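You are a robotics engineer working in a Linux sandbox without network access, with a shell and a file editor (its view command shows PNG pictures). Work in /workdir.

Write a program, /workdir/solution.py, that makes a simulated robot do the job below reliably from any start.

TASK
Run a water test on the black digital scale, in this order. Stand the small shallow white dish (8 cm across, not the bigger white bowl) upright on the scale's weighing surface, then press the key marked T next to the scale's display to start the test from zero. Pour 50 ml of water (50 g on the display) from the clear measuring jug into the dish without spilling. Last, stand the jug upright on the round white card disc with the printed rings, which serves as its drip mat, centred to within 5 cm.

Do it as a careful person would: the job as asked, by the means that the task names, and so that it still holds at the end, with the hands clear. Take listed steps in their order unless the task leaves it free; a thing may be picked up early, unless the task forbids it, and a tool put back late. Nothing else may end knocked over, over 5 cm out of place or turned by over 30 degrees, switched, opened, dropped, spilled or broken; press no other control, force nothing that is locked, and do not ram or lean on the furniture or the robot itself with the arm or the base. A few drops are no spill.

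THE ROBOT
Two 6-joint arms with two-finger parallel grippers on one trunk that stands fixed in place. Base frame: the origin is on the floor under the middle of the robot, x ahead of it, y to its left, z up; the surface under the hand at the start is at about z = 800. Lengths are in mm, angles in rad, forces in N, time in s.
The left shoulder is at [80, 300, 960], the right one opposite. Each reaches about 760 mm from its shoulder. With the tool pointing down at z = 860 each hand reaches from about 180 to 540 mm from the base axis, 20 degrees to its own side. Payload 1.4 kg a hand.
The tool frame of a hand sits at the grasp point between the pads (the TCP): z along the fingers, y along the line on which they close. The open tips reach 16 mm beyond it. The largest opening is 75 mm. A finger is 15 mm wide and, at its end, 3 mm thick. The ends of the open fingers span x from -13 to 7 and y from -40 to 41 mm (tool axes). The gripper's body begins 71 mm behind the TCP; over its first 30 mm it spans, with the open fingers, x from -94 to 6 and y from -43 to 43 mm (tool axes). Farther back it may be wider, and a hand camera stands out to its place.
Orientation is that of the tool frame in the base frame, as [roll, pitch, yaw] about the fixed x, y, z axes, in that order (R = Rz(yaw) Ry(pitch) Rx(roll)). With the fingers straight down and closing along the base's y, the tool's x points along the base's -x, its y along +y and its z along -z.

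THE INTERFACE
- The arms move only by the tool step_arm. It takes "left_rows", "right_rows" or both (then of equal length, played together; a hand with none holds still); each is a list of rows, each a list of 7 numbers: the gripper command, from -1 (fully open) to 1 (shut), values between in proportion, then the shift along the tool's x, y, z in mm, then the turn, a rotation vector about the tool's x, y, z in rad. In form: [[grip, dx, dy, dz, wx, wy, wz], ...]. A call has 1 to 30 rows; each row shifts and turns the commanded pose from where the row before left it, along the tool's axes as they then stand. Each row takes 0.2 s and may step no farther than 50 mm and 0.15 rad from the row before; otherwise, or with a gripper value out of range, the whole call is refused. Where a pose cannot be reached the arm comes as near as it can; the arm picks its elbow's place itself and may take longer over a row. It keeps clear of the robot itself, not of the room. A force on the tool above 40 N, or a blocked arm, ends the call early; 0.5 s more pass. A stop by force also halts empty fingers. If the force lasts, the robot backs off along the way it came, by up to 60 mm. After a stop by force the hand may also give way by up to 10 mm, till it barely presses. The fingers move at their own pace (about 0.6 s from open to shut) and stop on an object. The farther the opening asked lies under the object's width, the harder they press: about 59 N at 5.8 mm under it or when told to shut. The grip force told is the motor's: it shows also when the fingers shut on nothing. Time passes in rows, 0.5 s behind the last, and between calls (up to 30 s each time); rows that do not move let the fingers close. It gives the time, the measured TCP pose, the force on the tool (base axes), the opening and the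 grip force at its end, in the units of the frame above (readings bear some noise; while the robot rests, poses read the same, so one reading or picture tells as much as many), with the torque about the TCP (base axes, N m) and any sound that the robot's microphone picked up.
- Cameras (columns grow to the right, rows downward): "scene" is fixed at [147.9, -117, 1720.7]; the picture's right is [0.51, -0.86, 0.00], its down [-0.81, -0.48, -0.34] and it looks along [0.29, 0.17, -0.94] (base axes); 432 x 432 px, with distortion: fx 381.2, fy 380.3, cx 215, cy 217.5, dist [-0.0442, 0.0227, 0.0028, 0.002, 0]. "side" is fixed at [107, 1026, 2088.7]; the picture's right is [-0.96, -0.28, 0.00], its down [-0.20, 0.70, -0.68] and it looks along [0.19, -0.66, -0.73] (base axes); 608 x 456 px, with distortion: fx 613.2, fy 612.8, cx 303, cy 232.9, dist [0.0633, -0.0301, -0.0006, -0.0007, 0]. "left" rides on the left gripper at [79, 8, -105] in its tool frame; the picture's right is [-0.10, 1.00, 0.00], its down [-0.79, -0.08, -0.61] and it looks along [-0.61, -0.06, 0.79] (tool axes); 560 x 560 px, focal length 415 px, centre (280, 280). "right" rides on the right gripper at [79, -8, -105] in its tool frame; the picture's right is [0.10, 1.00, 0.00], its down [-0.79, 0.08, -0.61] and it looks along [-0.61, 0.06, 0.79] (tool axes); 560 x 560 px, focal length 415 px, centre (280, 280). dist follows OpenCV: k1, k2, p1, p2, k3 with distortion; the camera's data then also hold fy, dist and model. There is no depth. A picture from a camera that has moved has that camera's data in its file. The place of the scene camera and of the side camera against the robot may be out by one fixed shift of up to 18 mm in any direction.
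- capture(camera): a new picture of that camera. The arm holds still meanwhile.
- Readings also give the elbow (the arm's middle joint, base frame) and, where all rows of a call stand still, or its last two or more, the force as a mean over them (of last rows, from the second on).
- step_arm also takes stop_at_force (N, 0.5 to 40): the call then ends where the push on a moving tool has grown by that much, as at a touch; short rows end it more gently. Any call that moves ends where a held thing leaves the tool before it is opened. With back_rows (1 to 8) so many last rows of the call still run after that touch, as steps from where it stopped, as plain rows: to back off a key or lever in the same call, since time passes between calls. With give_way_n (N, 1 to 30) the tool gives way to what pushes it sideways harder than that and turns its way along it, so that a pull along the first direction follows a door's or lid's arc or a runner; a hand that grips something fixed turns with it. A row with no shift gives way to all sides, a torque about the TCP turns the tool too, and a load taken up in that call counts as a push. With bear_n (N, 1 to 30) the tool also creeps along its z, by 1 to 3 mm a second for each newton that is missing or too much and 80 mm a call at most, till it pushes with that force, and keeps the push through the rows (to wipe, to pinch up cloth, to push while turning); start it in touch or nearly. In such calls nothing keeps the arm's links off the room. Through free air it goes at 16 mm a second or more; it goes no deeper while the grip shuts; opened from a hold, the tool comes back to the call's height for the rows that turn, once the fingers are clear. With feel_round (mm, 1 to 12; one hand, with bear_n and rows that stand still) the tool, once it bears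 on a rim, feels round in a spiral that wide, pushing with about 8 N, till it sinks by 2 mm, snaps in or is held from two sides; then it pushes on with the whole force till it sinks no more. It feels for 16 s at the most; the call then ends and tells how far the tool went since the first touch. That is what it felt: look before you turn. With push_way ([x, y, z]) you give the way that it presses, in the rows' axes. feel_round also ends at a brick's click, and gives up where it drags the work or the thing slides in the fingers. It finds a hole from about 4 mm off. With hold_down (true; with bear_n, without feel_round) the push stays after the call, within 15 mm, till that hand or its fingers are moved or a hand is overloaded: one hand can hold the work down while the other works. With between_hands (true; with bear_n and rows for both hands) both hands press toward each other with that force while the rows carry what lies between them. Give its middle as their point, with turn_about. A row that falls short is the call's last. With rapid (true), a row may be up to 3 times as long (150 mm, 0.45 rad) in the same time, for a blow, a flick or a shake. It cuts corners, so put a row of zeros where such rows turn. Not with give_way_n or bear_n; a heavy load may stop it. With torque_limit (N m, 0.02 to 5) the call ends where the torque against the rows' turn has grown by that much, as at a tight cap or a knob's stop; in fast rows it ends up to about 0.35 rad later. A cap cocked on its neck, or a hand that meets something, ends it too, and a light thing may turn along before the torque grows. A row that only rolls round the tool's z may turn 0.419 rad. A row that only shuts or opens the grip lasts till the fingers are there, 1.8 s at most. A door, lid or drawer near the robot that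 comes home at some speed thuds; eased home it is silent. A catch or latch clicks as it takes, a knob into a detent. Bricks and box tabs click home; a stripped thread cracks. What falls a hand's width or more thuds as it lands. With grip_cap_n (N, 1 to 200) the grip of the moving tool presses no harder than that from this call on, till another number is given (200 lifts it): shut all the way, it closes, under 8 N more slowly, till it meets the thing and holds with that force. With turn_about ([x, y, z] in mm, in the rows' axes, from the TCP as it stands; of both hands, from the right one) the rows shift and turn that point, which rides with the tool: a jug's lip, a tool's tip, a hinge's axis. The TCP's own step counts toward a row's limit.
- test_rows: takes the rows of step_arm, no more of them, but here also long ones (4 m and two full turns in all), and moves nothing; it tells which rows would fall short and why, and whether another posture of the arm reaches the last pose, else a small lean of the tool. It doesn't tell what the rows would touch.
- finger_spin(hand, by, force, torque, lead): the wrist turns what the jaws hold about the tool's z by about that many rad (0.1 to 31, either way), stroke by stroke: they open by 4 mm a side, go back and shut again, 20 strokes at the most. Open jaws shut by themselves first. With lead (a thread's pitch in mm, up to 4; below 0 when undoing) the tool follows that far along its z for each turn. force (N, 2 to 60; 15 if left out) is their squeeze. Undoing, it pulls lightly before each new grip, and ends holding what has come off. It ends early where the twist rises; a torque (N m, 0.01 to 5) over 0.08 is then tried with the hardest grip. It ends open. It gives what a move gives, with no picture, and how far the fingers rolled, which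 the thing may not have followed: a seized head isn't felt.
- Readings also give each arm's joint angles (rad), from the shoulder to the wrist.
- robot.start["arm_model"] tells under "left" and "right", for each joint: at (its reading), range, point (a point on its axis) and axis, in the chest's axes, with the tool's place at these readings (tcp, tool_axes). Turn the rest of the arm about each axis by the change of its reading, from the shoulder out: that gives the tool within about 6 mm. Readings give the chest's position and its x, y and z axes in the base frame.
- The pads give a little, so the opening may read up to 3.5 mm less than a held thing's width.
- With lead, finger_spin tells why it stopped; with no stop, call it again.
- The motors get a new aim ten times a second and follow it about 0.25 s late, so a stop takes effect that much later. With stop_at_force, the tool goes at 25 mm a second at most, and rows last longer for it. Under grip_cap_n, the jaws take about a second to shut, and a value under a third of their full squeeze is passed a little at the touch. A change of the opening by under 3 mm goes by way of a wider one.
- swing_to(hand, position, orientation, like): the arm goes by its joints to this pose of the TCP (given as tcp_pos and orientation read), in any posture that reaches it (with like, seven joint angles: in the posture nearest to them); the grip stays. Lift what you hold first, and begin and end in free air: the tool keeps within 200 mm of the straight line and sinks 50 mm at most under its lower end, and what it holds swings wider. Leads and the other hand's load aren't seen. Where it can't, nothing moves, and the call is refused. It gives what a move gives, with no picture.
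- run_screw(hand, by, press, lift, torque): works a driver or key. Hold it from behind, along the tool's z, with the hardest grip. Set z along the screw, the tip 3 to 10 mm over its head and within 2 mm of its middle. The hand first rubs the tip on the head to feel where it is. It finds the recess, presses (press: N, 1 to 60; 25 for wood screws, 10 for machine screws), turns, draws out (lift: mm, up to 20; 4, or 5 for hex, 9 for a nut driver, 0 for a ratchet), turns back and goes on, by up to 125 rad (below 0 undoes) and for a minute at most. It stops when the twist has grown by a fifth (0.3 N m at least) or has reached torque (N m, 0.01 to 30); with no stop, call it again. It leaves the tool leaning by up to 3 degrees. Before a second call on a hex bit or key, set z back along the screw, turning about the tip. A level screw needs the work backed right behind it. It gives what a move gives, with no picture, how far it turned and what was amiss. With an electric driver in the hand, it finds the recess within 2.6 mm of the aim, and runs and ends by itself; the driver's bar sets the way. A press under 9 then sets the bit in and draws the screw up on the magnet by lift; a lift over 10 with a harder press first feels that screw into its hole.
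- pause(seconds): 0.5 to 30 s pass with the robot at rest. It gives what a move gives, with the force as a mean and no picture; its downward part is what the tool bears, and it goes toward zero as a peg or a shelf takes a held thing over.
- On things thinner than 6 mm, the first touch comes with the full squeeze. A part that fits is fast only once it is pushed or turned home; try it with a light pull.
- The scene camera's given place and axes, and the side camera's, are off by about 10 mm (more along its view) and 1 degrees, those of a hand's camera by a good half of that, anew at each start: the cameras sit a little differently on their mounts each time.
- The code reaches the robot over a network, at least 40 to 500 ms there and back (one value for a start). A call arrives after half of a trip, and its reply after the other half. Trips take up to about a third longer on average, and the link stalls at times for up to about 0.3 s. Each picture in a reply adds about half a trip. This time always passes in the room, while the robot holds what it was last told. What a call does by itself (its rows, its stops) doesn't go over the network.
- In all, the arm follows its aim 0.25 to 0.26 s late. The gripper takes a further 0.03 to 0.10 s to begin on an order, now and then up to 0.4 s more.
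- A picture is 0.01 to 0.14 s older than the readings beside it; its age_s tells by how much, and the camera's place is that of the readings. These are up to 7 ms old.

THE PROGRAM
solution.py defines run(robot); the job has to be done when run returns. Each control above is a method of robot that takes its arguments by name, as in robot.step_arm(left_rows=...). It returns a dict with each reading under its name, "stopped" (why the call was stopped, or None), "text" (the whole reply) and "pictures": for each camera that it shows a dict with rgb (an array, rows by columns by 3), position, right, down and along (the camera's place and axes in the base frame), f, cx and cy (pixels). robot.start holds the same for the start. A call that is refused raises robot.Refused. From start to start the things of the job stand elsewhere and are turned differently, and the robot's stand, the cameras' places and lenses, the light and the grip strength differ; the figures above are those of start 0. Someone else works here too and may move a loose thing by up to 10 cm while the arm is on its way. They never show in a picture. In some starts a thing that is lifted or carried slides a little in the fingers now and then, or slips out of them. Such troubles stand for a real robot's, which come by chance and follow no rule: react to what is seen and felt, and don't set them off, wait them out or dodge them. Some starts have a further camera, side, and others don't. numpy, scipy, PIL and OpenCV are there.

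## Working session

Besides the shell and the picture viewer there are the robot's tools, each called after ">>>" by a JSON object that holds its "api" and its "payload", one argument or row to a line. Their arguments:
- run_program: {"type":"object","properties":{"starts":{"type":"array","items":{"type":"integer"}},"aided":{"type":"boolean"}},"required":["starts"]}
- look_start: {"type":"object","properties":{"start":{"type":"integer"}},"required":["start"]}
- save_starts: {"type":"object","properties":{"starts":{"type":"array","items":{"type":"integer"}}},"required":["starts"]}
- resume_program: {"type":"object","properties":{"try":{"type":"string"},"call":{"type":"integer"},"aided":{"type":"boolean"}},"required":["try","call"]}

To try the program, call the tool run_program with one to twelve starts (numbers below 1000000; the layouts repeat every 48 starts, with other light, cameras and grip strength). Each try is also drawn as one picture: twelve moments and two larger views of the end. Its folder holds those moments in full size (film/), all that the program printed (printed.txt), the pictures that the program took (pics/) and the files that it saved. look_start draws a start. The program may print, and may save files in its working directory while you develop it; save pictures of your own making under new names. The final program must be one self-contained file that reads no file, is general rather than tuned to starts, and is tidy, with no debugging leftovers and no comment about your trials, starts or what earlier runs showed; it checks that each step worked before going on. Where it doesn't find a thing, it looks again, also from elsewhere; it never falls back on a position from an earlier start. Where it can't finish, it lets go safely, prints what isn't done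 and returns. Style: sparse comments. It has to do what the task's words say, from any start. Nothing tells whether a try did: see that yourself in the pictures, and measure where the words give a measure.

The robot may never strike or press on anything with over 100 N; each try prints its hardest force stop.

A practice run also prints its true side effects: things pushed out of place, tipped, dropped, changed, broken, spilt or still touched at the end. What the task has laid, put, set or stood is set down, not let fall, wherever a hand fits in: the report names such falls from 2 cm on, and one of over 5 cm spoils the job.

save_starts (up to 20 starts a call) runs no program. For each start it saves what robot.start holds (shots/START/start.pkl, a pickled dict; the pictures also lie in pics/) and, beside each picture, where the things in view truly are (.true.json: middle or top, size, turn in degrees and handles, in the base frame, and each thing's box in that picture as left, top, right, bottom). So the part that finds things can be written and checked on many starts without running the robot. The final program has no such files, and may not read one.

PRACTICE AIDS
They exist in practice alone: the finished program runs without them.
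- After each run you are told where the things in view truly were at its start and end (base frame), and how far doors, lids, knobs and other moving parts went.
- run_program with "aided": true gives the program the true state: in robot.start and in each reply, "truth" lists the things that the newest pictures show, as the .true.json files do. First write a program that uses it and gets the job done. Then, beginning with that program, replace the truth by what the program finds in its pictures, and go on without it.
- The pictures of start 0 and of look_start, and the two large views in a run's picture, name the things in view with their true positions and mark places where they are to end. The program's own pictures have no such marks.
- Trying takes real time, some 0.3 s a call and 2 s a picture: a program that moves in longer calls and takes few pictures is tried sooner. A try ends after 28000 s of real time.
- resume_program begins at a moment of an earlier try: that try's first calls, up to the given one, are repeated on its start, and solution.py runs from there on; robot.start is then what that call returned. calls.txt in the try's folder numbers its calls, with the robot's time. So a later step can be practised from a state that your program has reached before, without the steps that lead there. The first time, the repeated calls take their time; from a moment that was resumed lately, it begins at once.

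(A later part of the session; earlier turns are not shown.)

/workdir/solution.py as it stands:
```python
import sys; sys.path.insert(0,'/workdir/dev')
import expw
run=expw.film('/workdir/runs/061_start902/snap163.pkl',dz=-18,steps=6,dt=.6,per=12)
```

View /tmp/m.png

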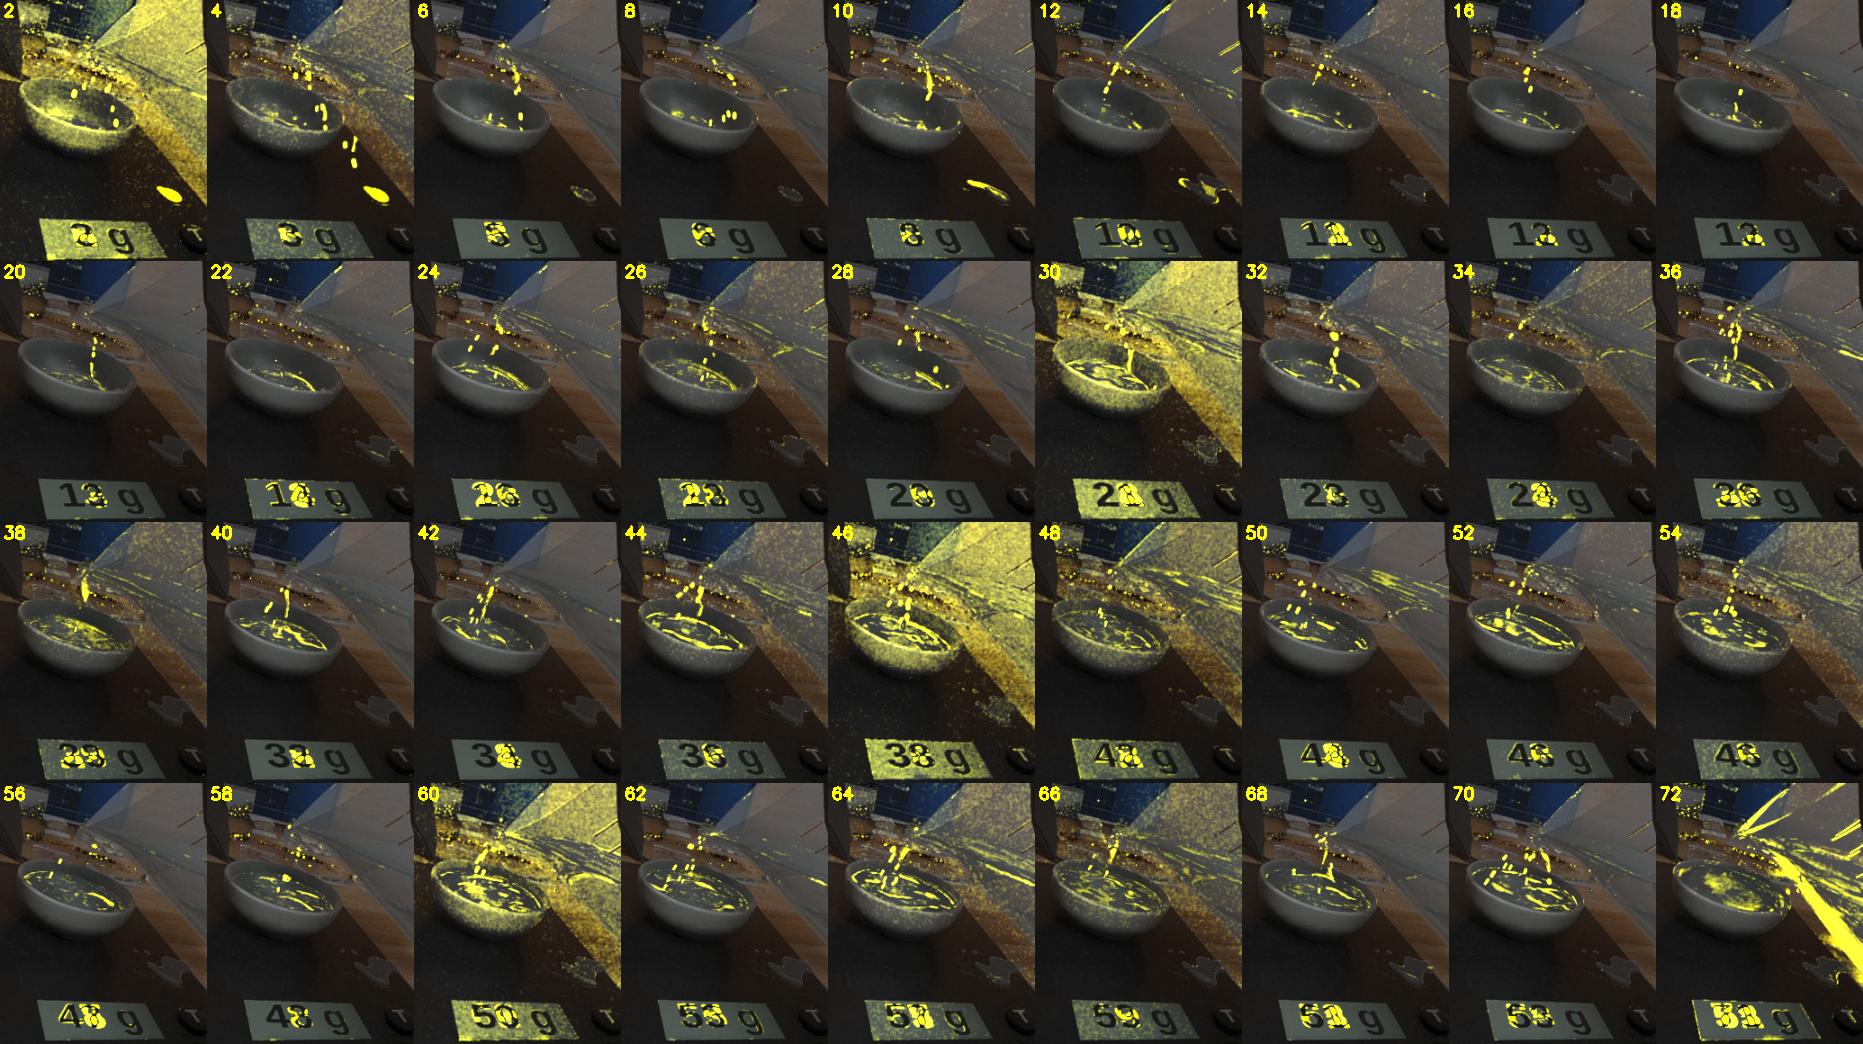

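```bash
cd /workdir && cp dev/sol.py solution.py && cmp dev/sol.py dev/good_062.py && wc -l dev/parts/*.py && cat dev/build.sh && cat dev/stub.py
```

```text
  120 dev/parts/a_geometry.py
  246 dev/parts/b_arm.py
  184 dev/parts/c_view.py
  290 dev/parts/d_things.py
   50 dev/parts/e_bench.py
  299 dev/parts/f_robot.py
  376 dev/parts/g_job.py
 1565 total
cd /workdir/dev/parts; cat [a-y]_*.py > ../sol.py
import sys; sys.path.insert(0,'/workdir/dev')
from wrap import run
```

```bash
cd /workdir && cat dev/parts/g_job.py
```

```text
# ---------------------------------------------------------------- the job

TARGET = 50  # g
HANDLE_GRIPS = {hand: shift(Jug.HANDLE, 3 * side, 84) @ pointing(-90 * side, 14) for hand, side in SIDE.items()}
TILTS = np.array([0, 15, 30, 42, 52, 62])
GRAMS_A_DEGREE = 20
STEPS = {"prepare": "finding the things", "place_dish": "standing the dish on the scale", "tare": "pressing T",
         "pour": "pouring 50 g", "stand_jug": "standing the jug on its mat", "review": "the final check"}


def pouring_pose(spot, azimuth, tilt):
    """Jug pose with the spout toward `azimuth`; the lip is over `spot` from 40 degrees of tilt on."""
    pose = turn(Z, np.asarray(azimuth) + 180) @ shift(55 * np.clip(1 - tilt / 40, 0, 1)) @ turn(Y, -tilt)
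    pose = shift(*np.moveaxis(spot, -1, 0)) @ pose @ shift(*-Jug.LIP)
    pose[..., 2, 3] += spot[..., 2] + 13 - apply(pose, (-Jug.foot, 0, 0))[..., 2]
    return pose


def draining_time(head, grams):
    """Seconds till so many grams have run out. `head` grams stand above the lip, which acts as a weir."""
    return 63 * (max(head - grams, 0.01) ** -0.5 - max(head, 1) ** -0.5) if grams > 0 else 0.0


class Job(Worker):
    def __init__(self, robot):
        super().__init__(robot)
        self.display = self.watcher = self.pourer = self.dish_goal = None
        self.grams, self.dry_tilt, self.cycles, self.poor_eyes = 0, 40, [], []
        self.steps = list(STEPS)

    def draw_out(self, arm):
        """Leaves the start pose. Out to the left stand tall things: the hand slides in past them, or if it
        starts beyond them, steps aside and rises over their tops."""
        start, height = arm.aim, 1040
        x, y, z = origin(start)
        if arm is self.left and arm.joints[0] > 5:
            if norm((origin(start) - arm.shoulder)[:2]) > 400:
                start, height = shift(y=30) @ start, 1130
            else:
                start = shift(max(260 - x, 0), arm.shoulder[Y] - y) @ start
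        arm.line(*[arm.raised(start, level) for level in np.linspace(z, height, 8)])
        arm.follow(arm.sweep(arm.aim, forward(arm.shoulder, PARK)))

    def prepare(self):
        for arm in self.arms.values():
            self.draw_out(arm)
        for thing in self.survey(calibrate=True):
            self.locate(self.nearest(thing), thing, 3)
            self.park(self.nearest(thing))

    # dish

    def plan_pour(self, arm, centre):
        """Rating, lip position and spout direction for pouring into a dish standing at `centre`."""
        across, short = grid(np.arange(30, 61, 2.5), range(0, 17, 4))
        azimuth, grip = heading(centre - arm.shoulder) - SIDE[arm.hand] * across, HANDLE_GRIPS[arm.hand]
        spots = centre + apply(turn(Z, azimuth), (1, 0, 0)) * (9 - short[:, None])
        tools = np.stack([pouring_pose(spots, azimuth, tilt) @ grip for tilt in TILTS[2:]])
        strain = np.maximum(arm.sag(tools[1], self.jug, grip) - SAFE_SAG, 0)
        rating = 1.5 * np.minimum(arm.room(tools).min(0), 7) - short / 2 - strain + across / 30
        return max(zip(rating, spots, azimuth), key=lambda plan: plan[0])

    def plan_dish(self):
        """The arm that is to pour, and a place as near the pan's middle as it can pour."""
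        spots = apply(self.scale.pose @ shift(*Scale.PAN), grid(*[range(-18, 19, 6)] * 2, [0]).T)
        middle = apply(self.scale.pose, Scale.PAN)

        def rating(plan):
            arm, spot = plan
            return self.plan_pour(arm, spot)[0] - norm(spot - middle) / 5 + 12 * (arm is self.nearest(self.disc))

        return max(itertools.product(self.arms.values(), spots), key=rating)

    def dish_in_place(self, tolerance):
        """Near the pan's middle, and within the pouring arm's reach while that is needed."""
        dish = origin(self.dish.pose)
        if not self.pourer or norm(dish - apply(self.scale.pose, Scale.PAN)) > tolerance:
            return False
        here, there = (self.plan_pour(self.pourer, place)[0] for place in (dish, self.dish_goal))
        return self.grams > 0 or norm(dish - self.dish_goal) < 15 or here > there - 1

    def dish_landing(self):
        """Dish pose at its goal, leaning back on its foot no more than the arm's reach demands."""
        arm, spot = self.left, self.dish_goal
        yaw, lean = grid(range(-15, 16, 15), range(0, 33, 2))
        poses = shift(*spot) @ turn(Z, heading(spot - arm.shoulder) + yaw)
        poses = poses @ shift(-Dish.foot) @ turn(Y, -lean) @ shift(Dish.foot)
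        return poses[np.argmax(10 * np.minimum(arm.room(shift(z=22) @ poses @ arm.grip), 2) - lean - np.abs(yaw) / 15)]

    def place_dish(self):
        arm = self.left
        self.park(self.right)
        for _ in range(3):
            self.locate(arm, self.dish)
            if self.dish_in_place(35):
                self.dish_goal = origin(self.dish.pose)
                return
            dish = origin(self.dish.pose)
            down, yaw = grid(range(Dish.WALL, 45, -6), range(-60, 61, 15))
            grips = shift(-38, 0, 25) @ pointing(0, down, 90)
            poses = self.dish.pose @ turn(Z, heading(dish - arm.shoulder) + yaw - facing(self.dish.pose))
            choice = best(self.rate_grip(arm, self.dish, poses, grips) + down / 2 - np.abs(yaw) / 20, "take the dish")
            self.dish.pose = poses[choice]
            self.pourer, self.dish_goal = self.plan_dish()
            self.grasp(arm, self.dish, grips[choice], arm)
            arm.grip = grips[0]  # the pads turn the dish until its wall lies flat between them
            self.carry(arm, shift(z=18) @ self.dish_landing())
            arm.settle(2, 2)
            self.measure_grip(arm, arm.look())
            self.set_down(arm, self.dish_landing())
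        raise Failure("the dish does not stay on the pan")

    # display

    def watch(self, arm, *others):
        """Points a hand's camera at the display, the dish and any other points; checks that both have stayed."""
        self.watcher, arm.opening = arm, FULL_GAP
        window = apply(self.scale.pose, Scale.WINDOW[::4, 0])
        points = np.vstack([window, apply(self.dish.pose, Dish.RIM[::8, 0]), *others])
        poses, rating = self.viewpoints(arm, points, 330 if others else 260, self.things)
        eyes = origin(poses @ arm.mount)
        sight = eyes - window.mean(0)
        rating += np.minimum(sight[:, Z] / norm(sight, axis=1) ** 2 * 4000, 10)
        for eye in self.poor_eyes:
            rating -= 2 * (norm(eyes - eye, axis=1) < 60)
        pixels = arm.view.lens(apply(inv(poses @ arm.mount), window))
        rating[np.any((pixels < 20) | (pixels > [540, 200]), (1, 2))] -= 20
        self.travel_to_best(arm, poses, rating, "watch the display")
        view = arm.look()
        self.display, score = self.scale.search([view], origin(self.scale.pose), (16, 16), self.resting)
        if score < self.scale.least:
            self.spot(self.scale, self.inspect(arm, self.scale, 3))
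            self.back_to_dish(view, "the display is hidden or has moved")
        self.check_dish(view)

    def check_dish(self, view):
        if not self.spot(self.dish, [view], 40) or not self.dish_in_place(44):
            self.back_to_dish(view, "the dish is no longer where it was put")

    def back_to_dish(self, view, reason):
        self.poor_eyes.append(origin(view.camera))
        again = ["place_dish"] if self.grams else ["place_dish", "tare"]
        self.steps = again + [step for step in self.steps if step not in again]
        raise Failure(reason)

    def weigh(self, low=0, high=999):
        for _ in range(4):
            view = self.watcher.look(0)
            self.display = self.scale.refine([view], self.display, self.scale.slides, [(0.7, 0.3)])[0]
            grams = self.scale.read(view, self.display)
            if grams is not None and low <= grams <= high:
                return grams
        self.poor_eyes.append(origin(view.camera))
        raise Failure("the display cannot be read")

    def weigh_thrice(self):
        return sorted(self.weigh() for _ in range(3))[1]

    def tare(self):
        arm = self.left
        self.watch(arm)
        for depth in (9, 12, 15):
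            self.scale.pose = self.display
            key = apply(self.scale.pose, Scale.KEY)
            azimuth, down = grid(heading(key - arm.shoulder) + np.arange(-30, 31, 10), range(70, 35, -8))
            touches = shift(*key) @ pointing(azimuth, down) @ shift(z=-TIP)
            arm.opening = 0
            rating = merit(arm.room(shift(z=60) @ touches), self.clearance(arm, touches, [self.scale]))
            touch = touches[best(rating + down / 8, "reach the T key")]
            self.travel(arm, shift(z=60) @ touch)
            arm.line(shift(z=9) @ touch, pace=12)
            arm.settle()
            for height in range(3, -depth - 1, -3):
                arm.line(shift(z=height) @ touch)
                if "click" in arm.reply["text"]:
                    break
            arm.line(shift(z=60) @ touch, pace=15)
            self.watch(arm)
            if self.weigh_thrice() == 0:
                return
        raise Failure("the display does not go to zero")

    # jug

    def resting_places(self, arm):
        """Jug poses on free wood from which an arm can take the handle, with their ratings."""
        side, grip = SIDE[arm.hand], HANDLE_GRIPS[arm.hand]
        x, y, yaw = grid(range(400, 681, 20), range(60, 421, 20), range(50, 111, 15))
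        spots = shift(x, y * side, TABLE)
        spots = spots @ turn(Z, heading(origin(spots) - arm.shoulder) + yaw * side)
        spots = spots[(x > self.bench.front + 75) & (arm.room(spots @ grip) > 2)]
        gaps = self.bench.distance(apply(spots, self.jug.hull() * [1, 1, 0]), [self.jug]).min(1)
        spots, gaps = spots[gaps > 10], gaps[gaps > 10]
        detour = norm(origin(spots) - origin(self.scale.pose), axis=1)
        return spots, self.rate_grip(arm, self.jug, spots, grip) + np.minimum(gaps, 30) / 5 - detour / 60

    def shift_jug(self, arm, spots, rating):
        """Carries the jug by its rim to the best of the spots, or turns it part of the way."""
        start = self.jug.pose
        rating = rating - norm(origin(spots) - origin(start), axis=1) / 40
        spots, rating = (values[np.argsort(-rating)[:80]] for values in (spots, rating))
        around, side, down = grid([*range(45, 140, 15), *range(-135, -40, 15)], (90, -90), (80, 70, 60, 50))
        grips = turn(Z, around) @ shift(Jug.radius - 2, 0, 128) @ pointing(side, down)
        taking = self.rate_grip(arm, self.jug, start, grips) + down / 10 - 10 * (down < 60)
        grips, taking = grips[taking > -np.inf], taking[taking > -np.inf]
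        best(taking, "take the jug by its rim")
        yaw = facing(start)
        for share in (1, 0.6, 0.3):
            turns = np.add.outer([0, 360, -360], wrap(facing(spots) - yaw)).ravel() * share
            goals = shift(*np.tile(origin(spots), (3, 1)).T) @ turn(Z, yaw + turns)
            total = np.tile(rating, 3)[:, None] + taking - np.abs(turns)[:, None] / 40
            for part in np.linspace(0, 1, 7):
                way = shift(*(origin(start) + (origin(goals) - origin(start)) * part + [0, 0, 25]).T)
                total[arm.room((way @ turn(Z, yaw + turns * part))[:, None] @ grips) < 3] = -np.inf
            total[np.abs(turns) > 178] = -np.inf
            order = np.argsort(-total, axis=None)[:300]
            goal, grip = np.unravel_index(order, total.shape)
            total = total[goal, grip] + self.rate_grip(arm, self.jug, goals[goal], grips[grip])
            if total.max() > -np.inf:
                break
        choice = best(total, "move the jug")
        self.grasp(arm, self.jug, grips[grip[choice]], self.other(arm))
        self.set_down(arm, goals[goal[choice]])

    def take_jug(self, arm):
        """Takes the jug by its handle, first standing it where that can be done."""
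        self.withdraw()
        grip, places = HANDLE_GRIPS[arm.hand], self.resting_places(arm)
        for _ in range(5):
            nearest = self.nearest(self.jug)
            self.park(self.other(nearest))
            self.locate(nearest, self.jug, 2)
            if nearest is arm and self.rate_grip(arm, self.jug, self.jug.pose, grip) > 9:
                return self.grasp(arm, self.jug, grip, self.other(arm))
            self.shift_jug(nearest, *places)
        raise Failure("the jug's handle stays out of reach")

    def pour(self):
        arm, watcher = self.pourer, self.other(self.pourer)

        def tip(*tilts):
            arm.follow([pouring_pose(spot, azimuth, tilt) @ arm.grip for tilt in tilts])

        self.take_jug(arm)
        _, spot, azimuth = self.plan_pour(arm, origin(self.dish.pose))
        poses = [pouring_pose(spot, azimuth, tilt) for tilt in TILTS]
        arm.planned = list(np.array([*straight([self.jug.pose, poses[0]], 60, 20), *poses]) @ arm.grip)
        self.watch(watcher, apply(poses[3], self.jug.hull()[12::2]))
        arm.planned = []
        self.carry(arm, shift(z=10) @ pouring_pose(spot, azimuth, 33))
        self.check_dish(watcher.look(0))
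        self.measure_grip(arm, watcher.view)
        _, spot, azimuth = self.plan_pour(arm, origin(self.dish.pose))
        arm.line(pouring_pose(spot, azimuth, 39) @ arm.grip, pace=4)
        arm.settle(2, 2)
        self.confirm(watcher, self.dish, self.dish.pose, 8)
        self.measure_grip(arm, watcher.view)
        try:
            self.grams = self.weigh(0, self.grams + 60)
            for _ in range(3):
                if self.grams < TARGET - 2:
                    self.dose(tip)
                    arm.hold(8)
                    self.grams = self.weigh_thrice()
        finally:
            if arm.weight == self.jug.weight:
                tip(*np.linspace(self.dry_tilt - 3, 36, 5))

    def dose(self, tip):
        """Keeps a steady stream going, since a trickle scatters, and tips the jug back in time."""
        arm, tilt, start = self.pourer, self.dry_tilt, self.grams
        pace = 1.0 if start < 25 else 0.5
        tip(tilt - 2, tilt - 1, tilt)
        while self.grams < start + 2:
            tilt, clock = tilt + pace, arm.reply["clock"]
            if tilt > TILTS[-1] + 4:
                raise Failure("no water reaches the dish")
            tip(tilt)
            self.cycles.append(arm.reply["clock"] - clock)
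            self.grams = self.weigh(start - 2, start + 40)
        period = max(0.6 * (np.median(self.cycles) - 0.7), 0.1)  # s from picture to picture
        lag, needed = 0.7 + period, 1 + int(np.ceil(0.8 / period))
        head, readings = 22 * pace, [self.grams]
        for _ in range(300):
            self.dry_tilt, missing = tilt - 3, TARGET - self.grams
            wait = draining_time(head, missing) - lag
            if wait < period:
                return tip(*[tilt] * round(max(wait, 0) / 0.2), tilt - 3, tilt - 6)
            wanted = min(missing + 16, 40)
            if draining_time(wanted, missing) < lag + 1 + 2 * period:
                wanted = missing + 8
            if len(readings) >= needed and head < wanted - 7 and tilt < TILTS[-1] + 4:
                tilt += (wanted - head) / GRAMS_A_DEGREE
                tip(tilt)
                head, readings = wanted, []
            last, self.grams = self.grams, self.weigh(self.grams - 2, self.grams + 40)
            head, readings = head - (self.grams - last), readings[2 - 2 * needed:] + [self.grams]
            if len(readings) >= needed:
                rate = max(np.polyfit(period * np.arange(len(readings)), readings, 1)[0], 0)
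                head = 10 * rate ** (2 / 3) - (readings[-1] - readings[0]) / 2
        raise Failure("the jug gives no more water")

    def disc_places(self, arm):
        """Jug poses on the disc that can be reached with the handle held, with their ratings."""
        disc, grip = origin(self.disc.pose), HANDLE_GRIPS[arm.hand]
        off, yaw = grid((0, -7, 7, -14, 14, -21, 21, -30), SIDE[arm.hand] * np.arange(40, 151, 10))
        spots = shift(*disc) @ turn(Z, heading(disc - arm.shoulder)) @ shift(off, 0, self.disc.height)
        spots = spots @ turn(Z, yaw) @ shift(-4)
        gaps = self.bench.distance(apply(spots, self.jug.hull()), [self.jug, self.disc]).min(1)
        turns = np.abs(wrap(facing(spots) - facing(self.jug.pose)))
        return spots, self.rate_grip(arm, self.jug, spots, grip) + np.minimum(gaps, 12) - np.abs(off) / 1.2 - turns / 40

    def stand_jug(self):
        arm = self.nearest(self.disc)
        if not arm.held:
            self.take_jug(arm)
        self.park(self.other(arm))
        spots, rating = self.disc_places(arm)
        self.set_down(arm, spots[best(rating, "stand the jug on the disc")])
        views = self.locate(arm, self.jug, 2)
        if not self.glimpse_disc(views) and not self.glimpse_disc(self.inspect(arm, self.jug, 4)):
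            self.survey()
        if norm((apply(self.jug.pose, [(0, 0, 0), (15, 0, 0)]) - origin(self.disc.pose))[:, :2], axis=1).max() > 42:
            raise Failure("the jug is not on the disc")

    def glimpse_disc(self, views):
        pose, score = max(map(self.disc.glimpse, views), key=lambda match: match[1])
        if score > 0.42 and norm(origin(pose) - origin(self.disc.pose)) > 25:
            self.disc.pose = pose
        return score > 0.42

    def review(self):
        self.withdraw()
        self.watch(self.left)
        self.grams = self.weigh_thrice()

    def let_go(self):
        """Sets down whatever a hand still holds and opens it."""
        for arm in self.arms.values():
            arm.planned = []
        for arm in self.arms.values():
            if not arm.held:
                continue
            if arm.gap < 1.5 or not arm.lifted:
                self.release(arm)
            else:
                self.park(self.other(arm))
                self.set_down(arm, arm.taken_from)

    def work(self):
        self.let_go()
        while self.steps:
            getattr(self, self.steps[0])()
            self.steps.pop(0)

    def withdraw(self):
        self.let_go()
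        for arm in self.arms.values():
            self.park(arm)


def run(robot):
    job = Job(robot)
    for stage, tries in ((job.work, 10), (job.withdraw, 3)):
        for _ in range(tries):
            try:
                stage()
                break
            except Exception as trouble:
                print(trouble)
    if abs(job.grams - TARGET) > 4 and "pour" not in job.steps:
        job.steps.append("pour")
    print(f"the display shows {job.grams} g")
    print("not done: " + ", ".join(STEPS[step] for step in job.steps) if job.steps else "done")
```

```bash
cd /workdir && cat dev/parts/a_geometry.py dev/parts/b_arm.py
```

```text
"""Water test: stand the dish on the scale, tare, pour 50 g from the jug, stand the jug on its mat.

Lengths are in mm and poses are 4 x 4 matrices. The left arm handles the dish and the key. One arm
pours while the other's camera reads the display.
"""
import itertools

import cv2
import numpy as np
from numpy.linalg import inv, norm
from scipy.optimize import least_squares
from scipy.spatial import cKDTree
from scipy.spatial.transform import Rotation

TABLE = 800.0
X, Y, Z = 0, 1, 2


class Failure(Exception):
    """A step that cannot be completed."""


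# ---------------------------------------------------------------- geometry

def shift(x=0.0, y=0.0, z=0.0):
    x, y, z = np.broadcast_arrays(x, y, z)
    pose = np.tile(np.eye(4), x.shape + (1, 1))
    pose[..., :3, 3] = np.stack([x, y, z], -1)
    return pose


def turn(axis, degrees):
    angle = np.radians(np.asarray(degrees, float))
    i, j = (axis + 1) % 3, (axis + 2) % 3
    pose = np.tile(np.eye(4), angle.shape + (1, 1))
    pose[..., i, i] = pose[..., j, j] = np.cos(angle)
    pose[..., j, i], pose[..., i, j] = np.sin(angle), -np.sin(angle)
    return pose


def twist(step):
    """Pose from a shift and a rotation vector in degrees."""
    pose = shift(*step.T[:3])
    pose[..., :3, :3] = Rotation.from_rotvec(step[..., 3:], degrees=True).as_matrix()
    return pose


def rotvec(pose):
    return Rotation.from_matrix(pose[..., :3, :3]).as_rotvec()


def origin(pose):
    return pose[..., :3, 3]


def heading(vector):
    return np.degrees(np.arctan2(vector[..., 1], vector[..., 0]))


def facing(pose):
    return heading(pose[..., :3, X])


def tilt_of(pose):
    return np.degrees(np.arccos(np.minimum(pose[..., Z, Z], 1)))


def wrap(degrees):
    return (degrees + 180) % 360 - 180


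def apply(pose, points):
    points = np.asarray(points, float)
    if points.ndim == 1:
        return pose[..., :3, :3] @ points + origin(pose)
    return points @ np.swapaxes(pose[..., :3, :3], -1, -2) + origin(pose)[..., None, :]


def pointing(azimuth, down, roll=0.0):
    """Tool orientation with the fingers toward an azimuth, `down` degrees below the horizon."""
    return turn(Z, azimuth) @ turn(Y, 90 + np.asarray(down)) @ turn(Z, roll)


def between(a, b, share):
    pose = a @ twist(np.r_[0, 0, 0, np.degrees(rotvec(inv(a) @ b)) * share])
    pose[:3, 3] = origin(a) + (origin(b) - origin(a)) * share
    return pose


def straight(stations, pace, degrees=4.0):
    """Poses along straight lines through the stations, at most `pace` and `degrees` apart."""
    poses = []
    for a, b in zip(stations, stations[1:]):
        count = int(max(norm(origin(b) - origin(a)) / pace, np.degrees(norm(rotvec(inv(a) @ b))) / degrees)) + 1
        poses += [between(a, b, (k + 1) / count) for k in range(count)]
    return np.array(poses)


def bowed(a, b, bow, pace, degrees=4.0):
    """Like straight, but swinging out by `bow` to the left halfway."""
    span = origin(b) - origin(a)
    length = max(norm(span), 1)
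    poses = straight([a, b], pace * length / np.hypot(length, 2.3 * bow), degrees)
    swing = bow * np.sin(np.linspace(0, np.pi, len(poses) + 1)[1:])
    return shift(-span[Y] / length * swing, span[X] / length * swing) @ poses


def prism(beside, above):
    """Distance to an upright prism, from the distances to its outline and its top."""
    return np.hypot(np.maximum(beside, 0), np.maximum(above, 0)) + np.minimum(np.maximum(beside, above), 0)


def grid(*axes):
    return np.array(list(itertools.product(*axes)), float).T


def circle(radius, z, degrees=np.arange(0, 360, 10)):
    angle = np.radians(degrees)
    return np.column_stack([radius * np.cos(angle), radius * np.sin(angle), z + 0 * angle])


# ---------------------------------------------------------------- arms

SIDE = {"left": 1, "right": -1}
JOINT_AXES = [Z, Y, Y, Y, X, Z]
LINKS = [(20, 0, 0), (0, 0, 264), (-60, 0, 245), (0, 0, 74), (0, 0, 0), (44, 0, 166.3)]
JOINT_LOW = np.degrees([-2.58, -1.535, 0.035, -1.535, -1.535, -2.059])
JOINT_HIGH = np.degrees([2.58, 2.059, 3.054, 1.535, 1.535, 2.059])
LINK_WEIGHTS = [(1, (0, 0, 130), 12.8), (2, (-40, 0, 130), 8.8), (3, (0, 0, 50), 3.9),
                (4, (-20, 0, 0), 3.4), (5, (10, 0, 80), 6.9)]  # link, place, N
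SOFTNESS = np.degrees(1 / np.array([80, 80, 80, 10, 10, 10]))  # degrees per N m, seen by the motors
FLEX = np.array([0, 0.06, 0.25, 0.1, 0.6, 0.1])  # degrees per N m, not seen by the motors
FRICTION = np.array([0.17, 0.46, 0.53, 0.34, 0.33, 0.32])  # degrees
BACKLASH = np.array([0.15, 0.11, 0.03, 0.0, 0.06, 0.01])
SHOULDER = {hand: np.array([60.0, 300.0 * side, 960.0]) for hand, side in SIDE.items()}
HOME = np.array([0, 26.8, 93.3, 60, 0, 0])
FULL_GAP = 75.0
TIP = 16.0
ROWS = 30  # in one call
SAFE_SAG = 41.0  # a call that ends with the tool much farther under its command counts as blocked


def chain(shoulder, joints):
    """Frames of the six joints, then of the tool."""
    pose, frames = shift(*shoulder), []
    for k, link in enumerate(LINKS):
        frames.append(pose @ turn(JOINT_AXES[k], joints[..., k]))
        pose = frames[-1] @ shift(*link)
    return frames + [pose]


def forward(shoulder, joints):
    return chain(shoulder, joints)[-1]


def solve(shoulder, pose):
    """Joint angles for tool poses, and the room left to the limits (below 0: out of reach)."""
    wrist = apply(pose, np.negative(LINKS[5])) - shoulder
    yaw = heading(wrist)
    axes = turn(Z, -yaw) @ pose
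    pitch = (np.arctan2(axes[..., 0, 2], axes[..., 2, 2]) + 0.6) % (2 * np.pi) - 0.6
    out = norm(wrist[..., :2], axis=-1) - LINKS[0][0] - LINKS[3][2] * np.sin(pitch)
    up = wrist[..., 2] - LINKS[3][2] * np.cos(pitch)
    upper, fore, span = LINKS[1][2], norm(LINKS[2]), np.hypot(out, up)
    bend = np.arccos(np.clip((span ** 2 - upper ** 2 - fore ** 2) / (2 * upper * fore), -1, 1))
    lift = np.arctan2(out, up) - np.arctan2(fore * np.sin(bend), upper + fore * np.cos(bend))
    elbow = bend - np.arctan2(LINKS[2][0], LINKS[2][2])
    joints = np.degrees(np.stack([
        np.radians(yaw), lift, elbow, pitch - lift - elbow,
        np.arcsin(np.clip(-axes[..., 1, 2], -1, 1)),
        np.arctan2(axes[..., 1, 0], axes[..., 1, 1])], -1))
    room = np.minimum(joints - JOINT_LOW, JOINT_HIGH - joints).min(-1)
    return joints, np.minimum(room, (upper + fore - span) / 2)


def gravity_torque(frames, weights):
    torque = np.zeros(frames[-1].shape[:-2] + (6,))
    for link, place, weight in weights:
        for k in range(min(link + 1, 6)):
            lever = (apply(frames[link], place) - origin(frames[k])) / 1000
            torque[..., k] += weight * np.cross(lever, frames[k][..., :3, JOINT_AXES[k]])[..., Z]
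    return torque


def hand_parts(gap):
    """Corners of the two fingers and of the gripper's body, in the tool frame."""
    outline = [(3, 17, 3), (-9, 17, 3), (3, -5, 7), (-29, -5, 7), (3, -20, 12), (-43, -20, 12),
               (3, -50, 30), (-72, -50, 30), (-95, -55, 12)]
    finger = np.array([(x, gap / 2 + y, z) for x, z, thick in outline for y in (0, thick)])
    return finger, finger * [1, -1, 1], grid((-105, -50, 6), (-55, 0, 55), (-55, -90)).T


def trunk_distance(points):
    """Distance to the robot's own shoulder beam and mast."""
    x, y, z = np.moveaxis(points, -1, 0)
    return np.minimum(prism(x - 150, z - 1020), prism(x - 10, np.abs(y) - 200))


def camera_pose(position, right, down, along):
    pose = shift(*position)
    pose[:3, :3] = Rotation.from_matrix(np.column_stack([right, down, along])).as_matrix()
    return pose


def nominal_mount(hand):
    s = SIDE[hand]
    return camera_pose((79, 7.8 * s, -105.2), (-0.0985 * s, 0.9951, 0),
                       (-0.7875, -0.078 * s, -0.6115), (-0.6085, -0.0602 * s, 0.7913))


def true_geometry(hand, errors):
    """Shoulder, joint offsets and camera mount. The offsets leave the TCP in place near HOME."""
    drift = origin(forward(SHOULDER[hand], HOME + errors[:6]) - forward(SHOULDER[hand], HOME))
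    return SHOULDER[hand] - drift + errors[12:], errors[:6], nominal_mount(hand) @ twist(errors[6:12])


class Arm:
    """One arm. Poses are true ones: joint offsets, sag and friction are allowed for here."""

    HOME_TORQUE = gravity_torque(chain(np.zeros(3), HOME), LINK_WEIGHTS)

    def __init__(self, robot, hand):
        self.robot, self.hand, self.reply = robot, hand, robot.start
        self.shoulder, self.offset, self.mount = true_geometry(hand, np.zeros(15))
        self.trim, self.sense, self.bend = np.zeros((3, 6))
        self.aim = self.sent = self.reading()
        self.wanted = self.joints
        self.opening = FULL_GAP
        self.weight, self.weight_at = 0.0, np.zeros(3)
        self.held = self.grip = self.taken_from = self.view = None
        self.lifted, self.planned = False, []

    def reading(self):
        pose = shift(*self.reply[self.hand + "_tcp_pos"])
        pose[:3, :3] = Rotation.from_euler("xyz", self.reply[self.hand + "_orientation"]).as_matrix()
        return pose

    @property
    def gap(self):
        return self.reply[self.hand + "_finger_gap"]

    @property
    def joints(self):
        return solve(SHOULDER[self.hand], self.reading())[0] + self.bend + self.offset

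    @property
    def pose(self):
        return forward(self.shoulder, self.joints)

    def solve(self, pose):
        return solve(self.shoulder, pose)[0]

    def room(self, pose):
        return solve(self.shoulder, pose)[1]

    def adopt(self, errors):
        joints = self.solve(self.aim) - self.offset
        self.shoulder, self.offset, self.mount = true_geometry(self.hand, errors)
        self.aim = forward(self.shoulder, joints + self.offset)

    def forearm(self, poses):
        return apply(chain(self.shoulder, self.solve(poses))[2], np.linspace((-60, 0, 0), LINKS[2], 5))

    def spheres(self, poses, opening=None):
        """Centres and radii that outline the hand, its camera and the forearm."""
        corners = np.vstack(hand_parts(opening or self.opening))
        bulk = np.array([(*origin(self.mount) + [2, 0, -9], 17), (45, 0, -114, 10), (10, 0, -114, 12),
                         (-44, 0, -120, 32), (-44, 0, -166, 40), (-90, 0, -166, 40)])
        centres = np.concatenate([apply(poses, np.vstack([corners, bulk[:, :3]])), self.forearm(poses)], -2)
        return centres, np.r_[np.zeros(len(corners)), bulk[:, 3], np.full(5, 40.0)]

    def skeleton(self, poses):
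        points = [(0, 0, -20), (-45, 0, -75), (50, 0, -110), (-44, 0, -166)]
        if self.held:
            points.append(apply(inv(self.grip), (0, 0, 0.7 * self.held.height)))
        return np.concatenate([apply(poses, points), self.forearm(poses)], -2)

    def command(self, pose, weight):
        """The pose to ask for so that the tool truly gets to `pose`."""
        joints = self.solve(pose)
        frames = chain(self.shoulder, joints)
        load = gravity_torque(frames, [(6, self.weight_at, weight)])
        wanted = joints - self.offset + self.trim
        self.sense = np.clip(self.sense + (wanted - self.wanted) / 0.2, -1, 1)
        self.wanted = wanted
        self.bend = FLEX * (load + gravity_torque(frames, LINK_WEIGHTS) - self.HOME_TORQUE) - BACKLASH * self.sense
        asked = wanted - self.bend - SOFTNESS * load + FRICTION * self.sense
        return forward(SHOULDER[self.hand], np.clip(asked, JOINT_LOW + [1, 1, 16, 0.5, 0.5, 0.5], JOINT_HIGH - 0.5))

    def sag(self, poses, thing, grip):
        """How far a held thing pulls the tool from its command."""
        joints = self.solve(poses)
        load = gravity_torque(chain(self.shoulder, joints), [(6, apply(inv(grip), thing.weight_at), thing.weight)])
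        return norm(origin(forward(self.shoulder, joints - SOFTNESS * load)) - origin(poses), axis=-1)

    def follow(self, poses, weights=None, **options):
        """Plays one row a pose; `weights` tells what the hand bears at each."""
        rows = []
        for pose, weight in zip(poses, [self.weight] * len(poses) if weights is None else weights):
            command = self.command(pose, weight)
            stations = np.array([self.sent, *straight([self.sent, command], 48, 8.3)])
            for step in inv(stations[:-1]) @ stations[1:]:
                rows.append([1 - 2 * self.opening / FULL_GAP, *origin(step).tolist(), *rotvec(step).tolist()])
            self.sent, self.aim, self.weight = command, pose, weight
        for first in range(0, len(rows), ROWS):
            self.reply = self.robot.step_arm(**{self.hand + "_rows": rows[first:first + ROWS]}, **options)
            stopped = self.reply["stopped"]
            if stopped or "out of reach" in self.reply["text"]:
                self.recover(np.linspace(0, self.gap > 1.5, 9) if stopped else np.ones(1))
                break
        if self.held:
            self.held.pose = self.aim @ inv(self.grip)
        if stopped or norm(origin(self.aim) - origin(poses[-1])) > 25:
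            raise Failure(f"the {self.hand} arm was stopped: {stopped or 'out of reach'}")

    def recover(self, shares):
        """A stop or a short row resets the command; the tool hangs under it by one of these shares of the load."""
        joints, weights = solve(SHOULDER[self.hand], self.reading())[0], self.weight * shares
        load = gravity_torque(chain(self.shoulder, joints), [(6, self.weight_at, 1)])
        commands = forward(SHOULDER[self.hand], joints - np.outer(weights, SOFTNESS * load))
        choice = np.argmin(np.abs(commands[:, 2, 3] - self.reading()[2, 3] - self.aim[2, 3] + self.pose[2, 3]))
        self.sent, self.weight, self.aim = commands[choice], weights[choice], self.pose
        self.wanted, self.trim, self.sense = self.joints - self.offset, np.zeros(6), np.zeros(6)

    def hold(self, rows=2, **options):
        self.follow([self.aim] * rows, **options)

    def set_opening(self, opening, rows=4, **options):
        self.opening = opening
        self.hold(rows, **options)

    def line(self, *targets, pace=25.0, **options):
        self.follow(straight([self.aim, *targets], pace), **options)

    def sweep(self, *stations):
        """Tool poses on the way through the stations, with the joints turning evenly."""
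        poses = []
        for a, b in zip(stations, stations[1:]):
            start, end = self.solve(a), self.solve(b)
            count = int(np.max(np.abs(end - start) / [4, 4, 4, 6, 6, 7])) + 1
            poses += list(forward(self.shoulder, np.linspace(start, end, count + 1)[1:]))
        return np.array(poses)

    def correct(self):
        self.trim = np.clip(self.trim + 0.7 * (self.solve(self.aim) - self.joints), -3, 3)

    def settle(self, tolerance=1.5, tries=4):
        for _ in range(tries):
            if norm(origin(self.pose) - origin(self.aim)) < tolerance:
                break
            self.correct()
            self.hold(1)

    def look(self, rest=2):
        if rest:
            self.hold(rest)
        self.view = View(self.robot.capture(camera=self.hand)["pictures"][self.hand], self)
        return self.view

    def raised(self, pose, height):
        """The pose at another height, leaning outward no more than the wrist needs."""
        outward = turn(Z, heading(origin(pose) - self.shoulder))
        options = outward @ turn(Y, -np.arange(0.0, 70.0, 2.0)) @ inv(outward) @ pose
        options[:, :3, 3] = *origin(pose)[:2], height
        return options[np.argmax(np.minimum(self.room(options), 4))]
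```

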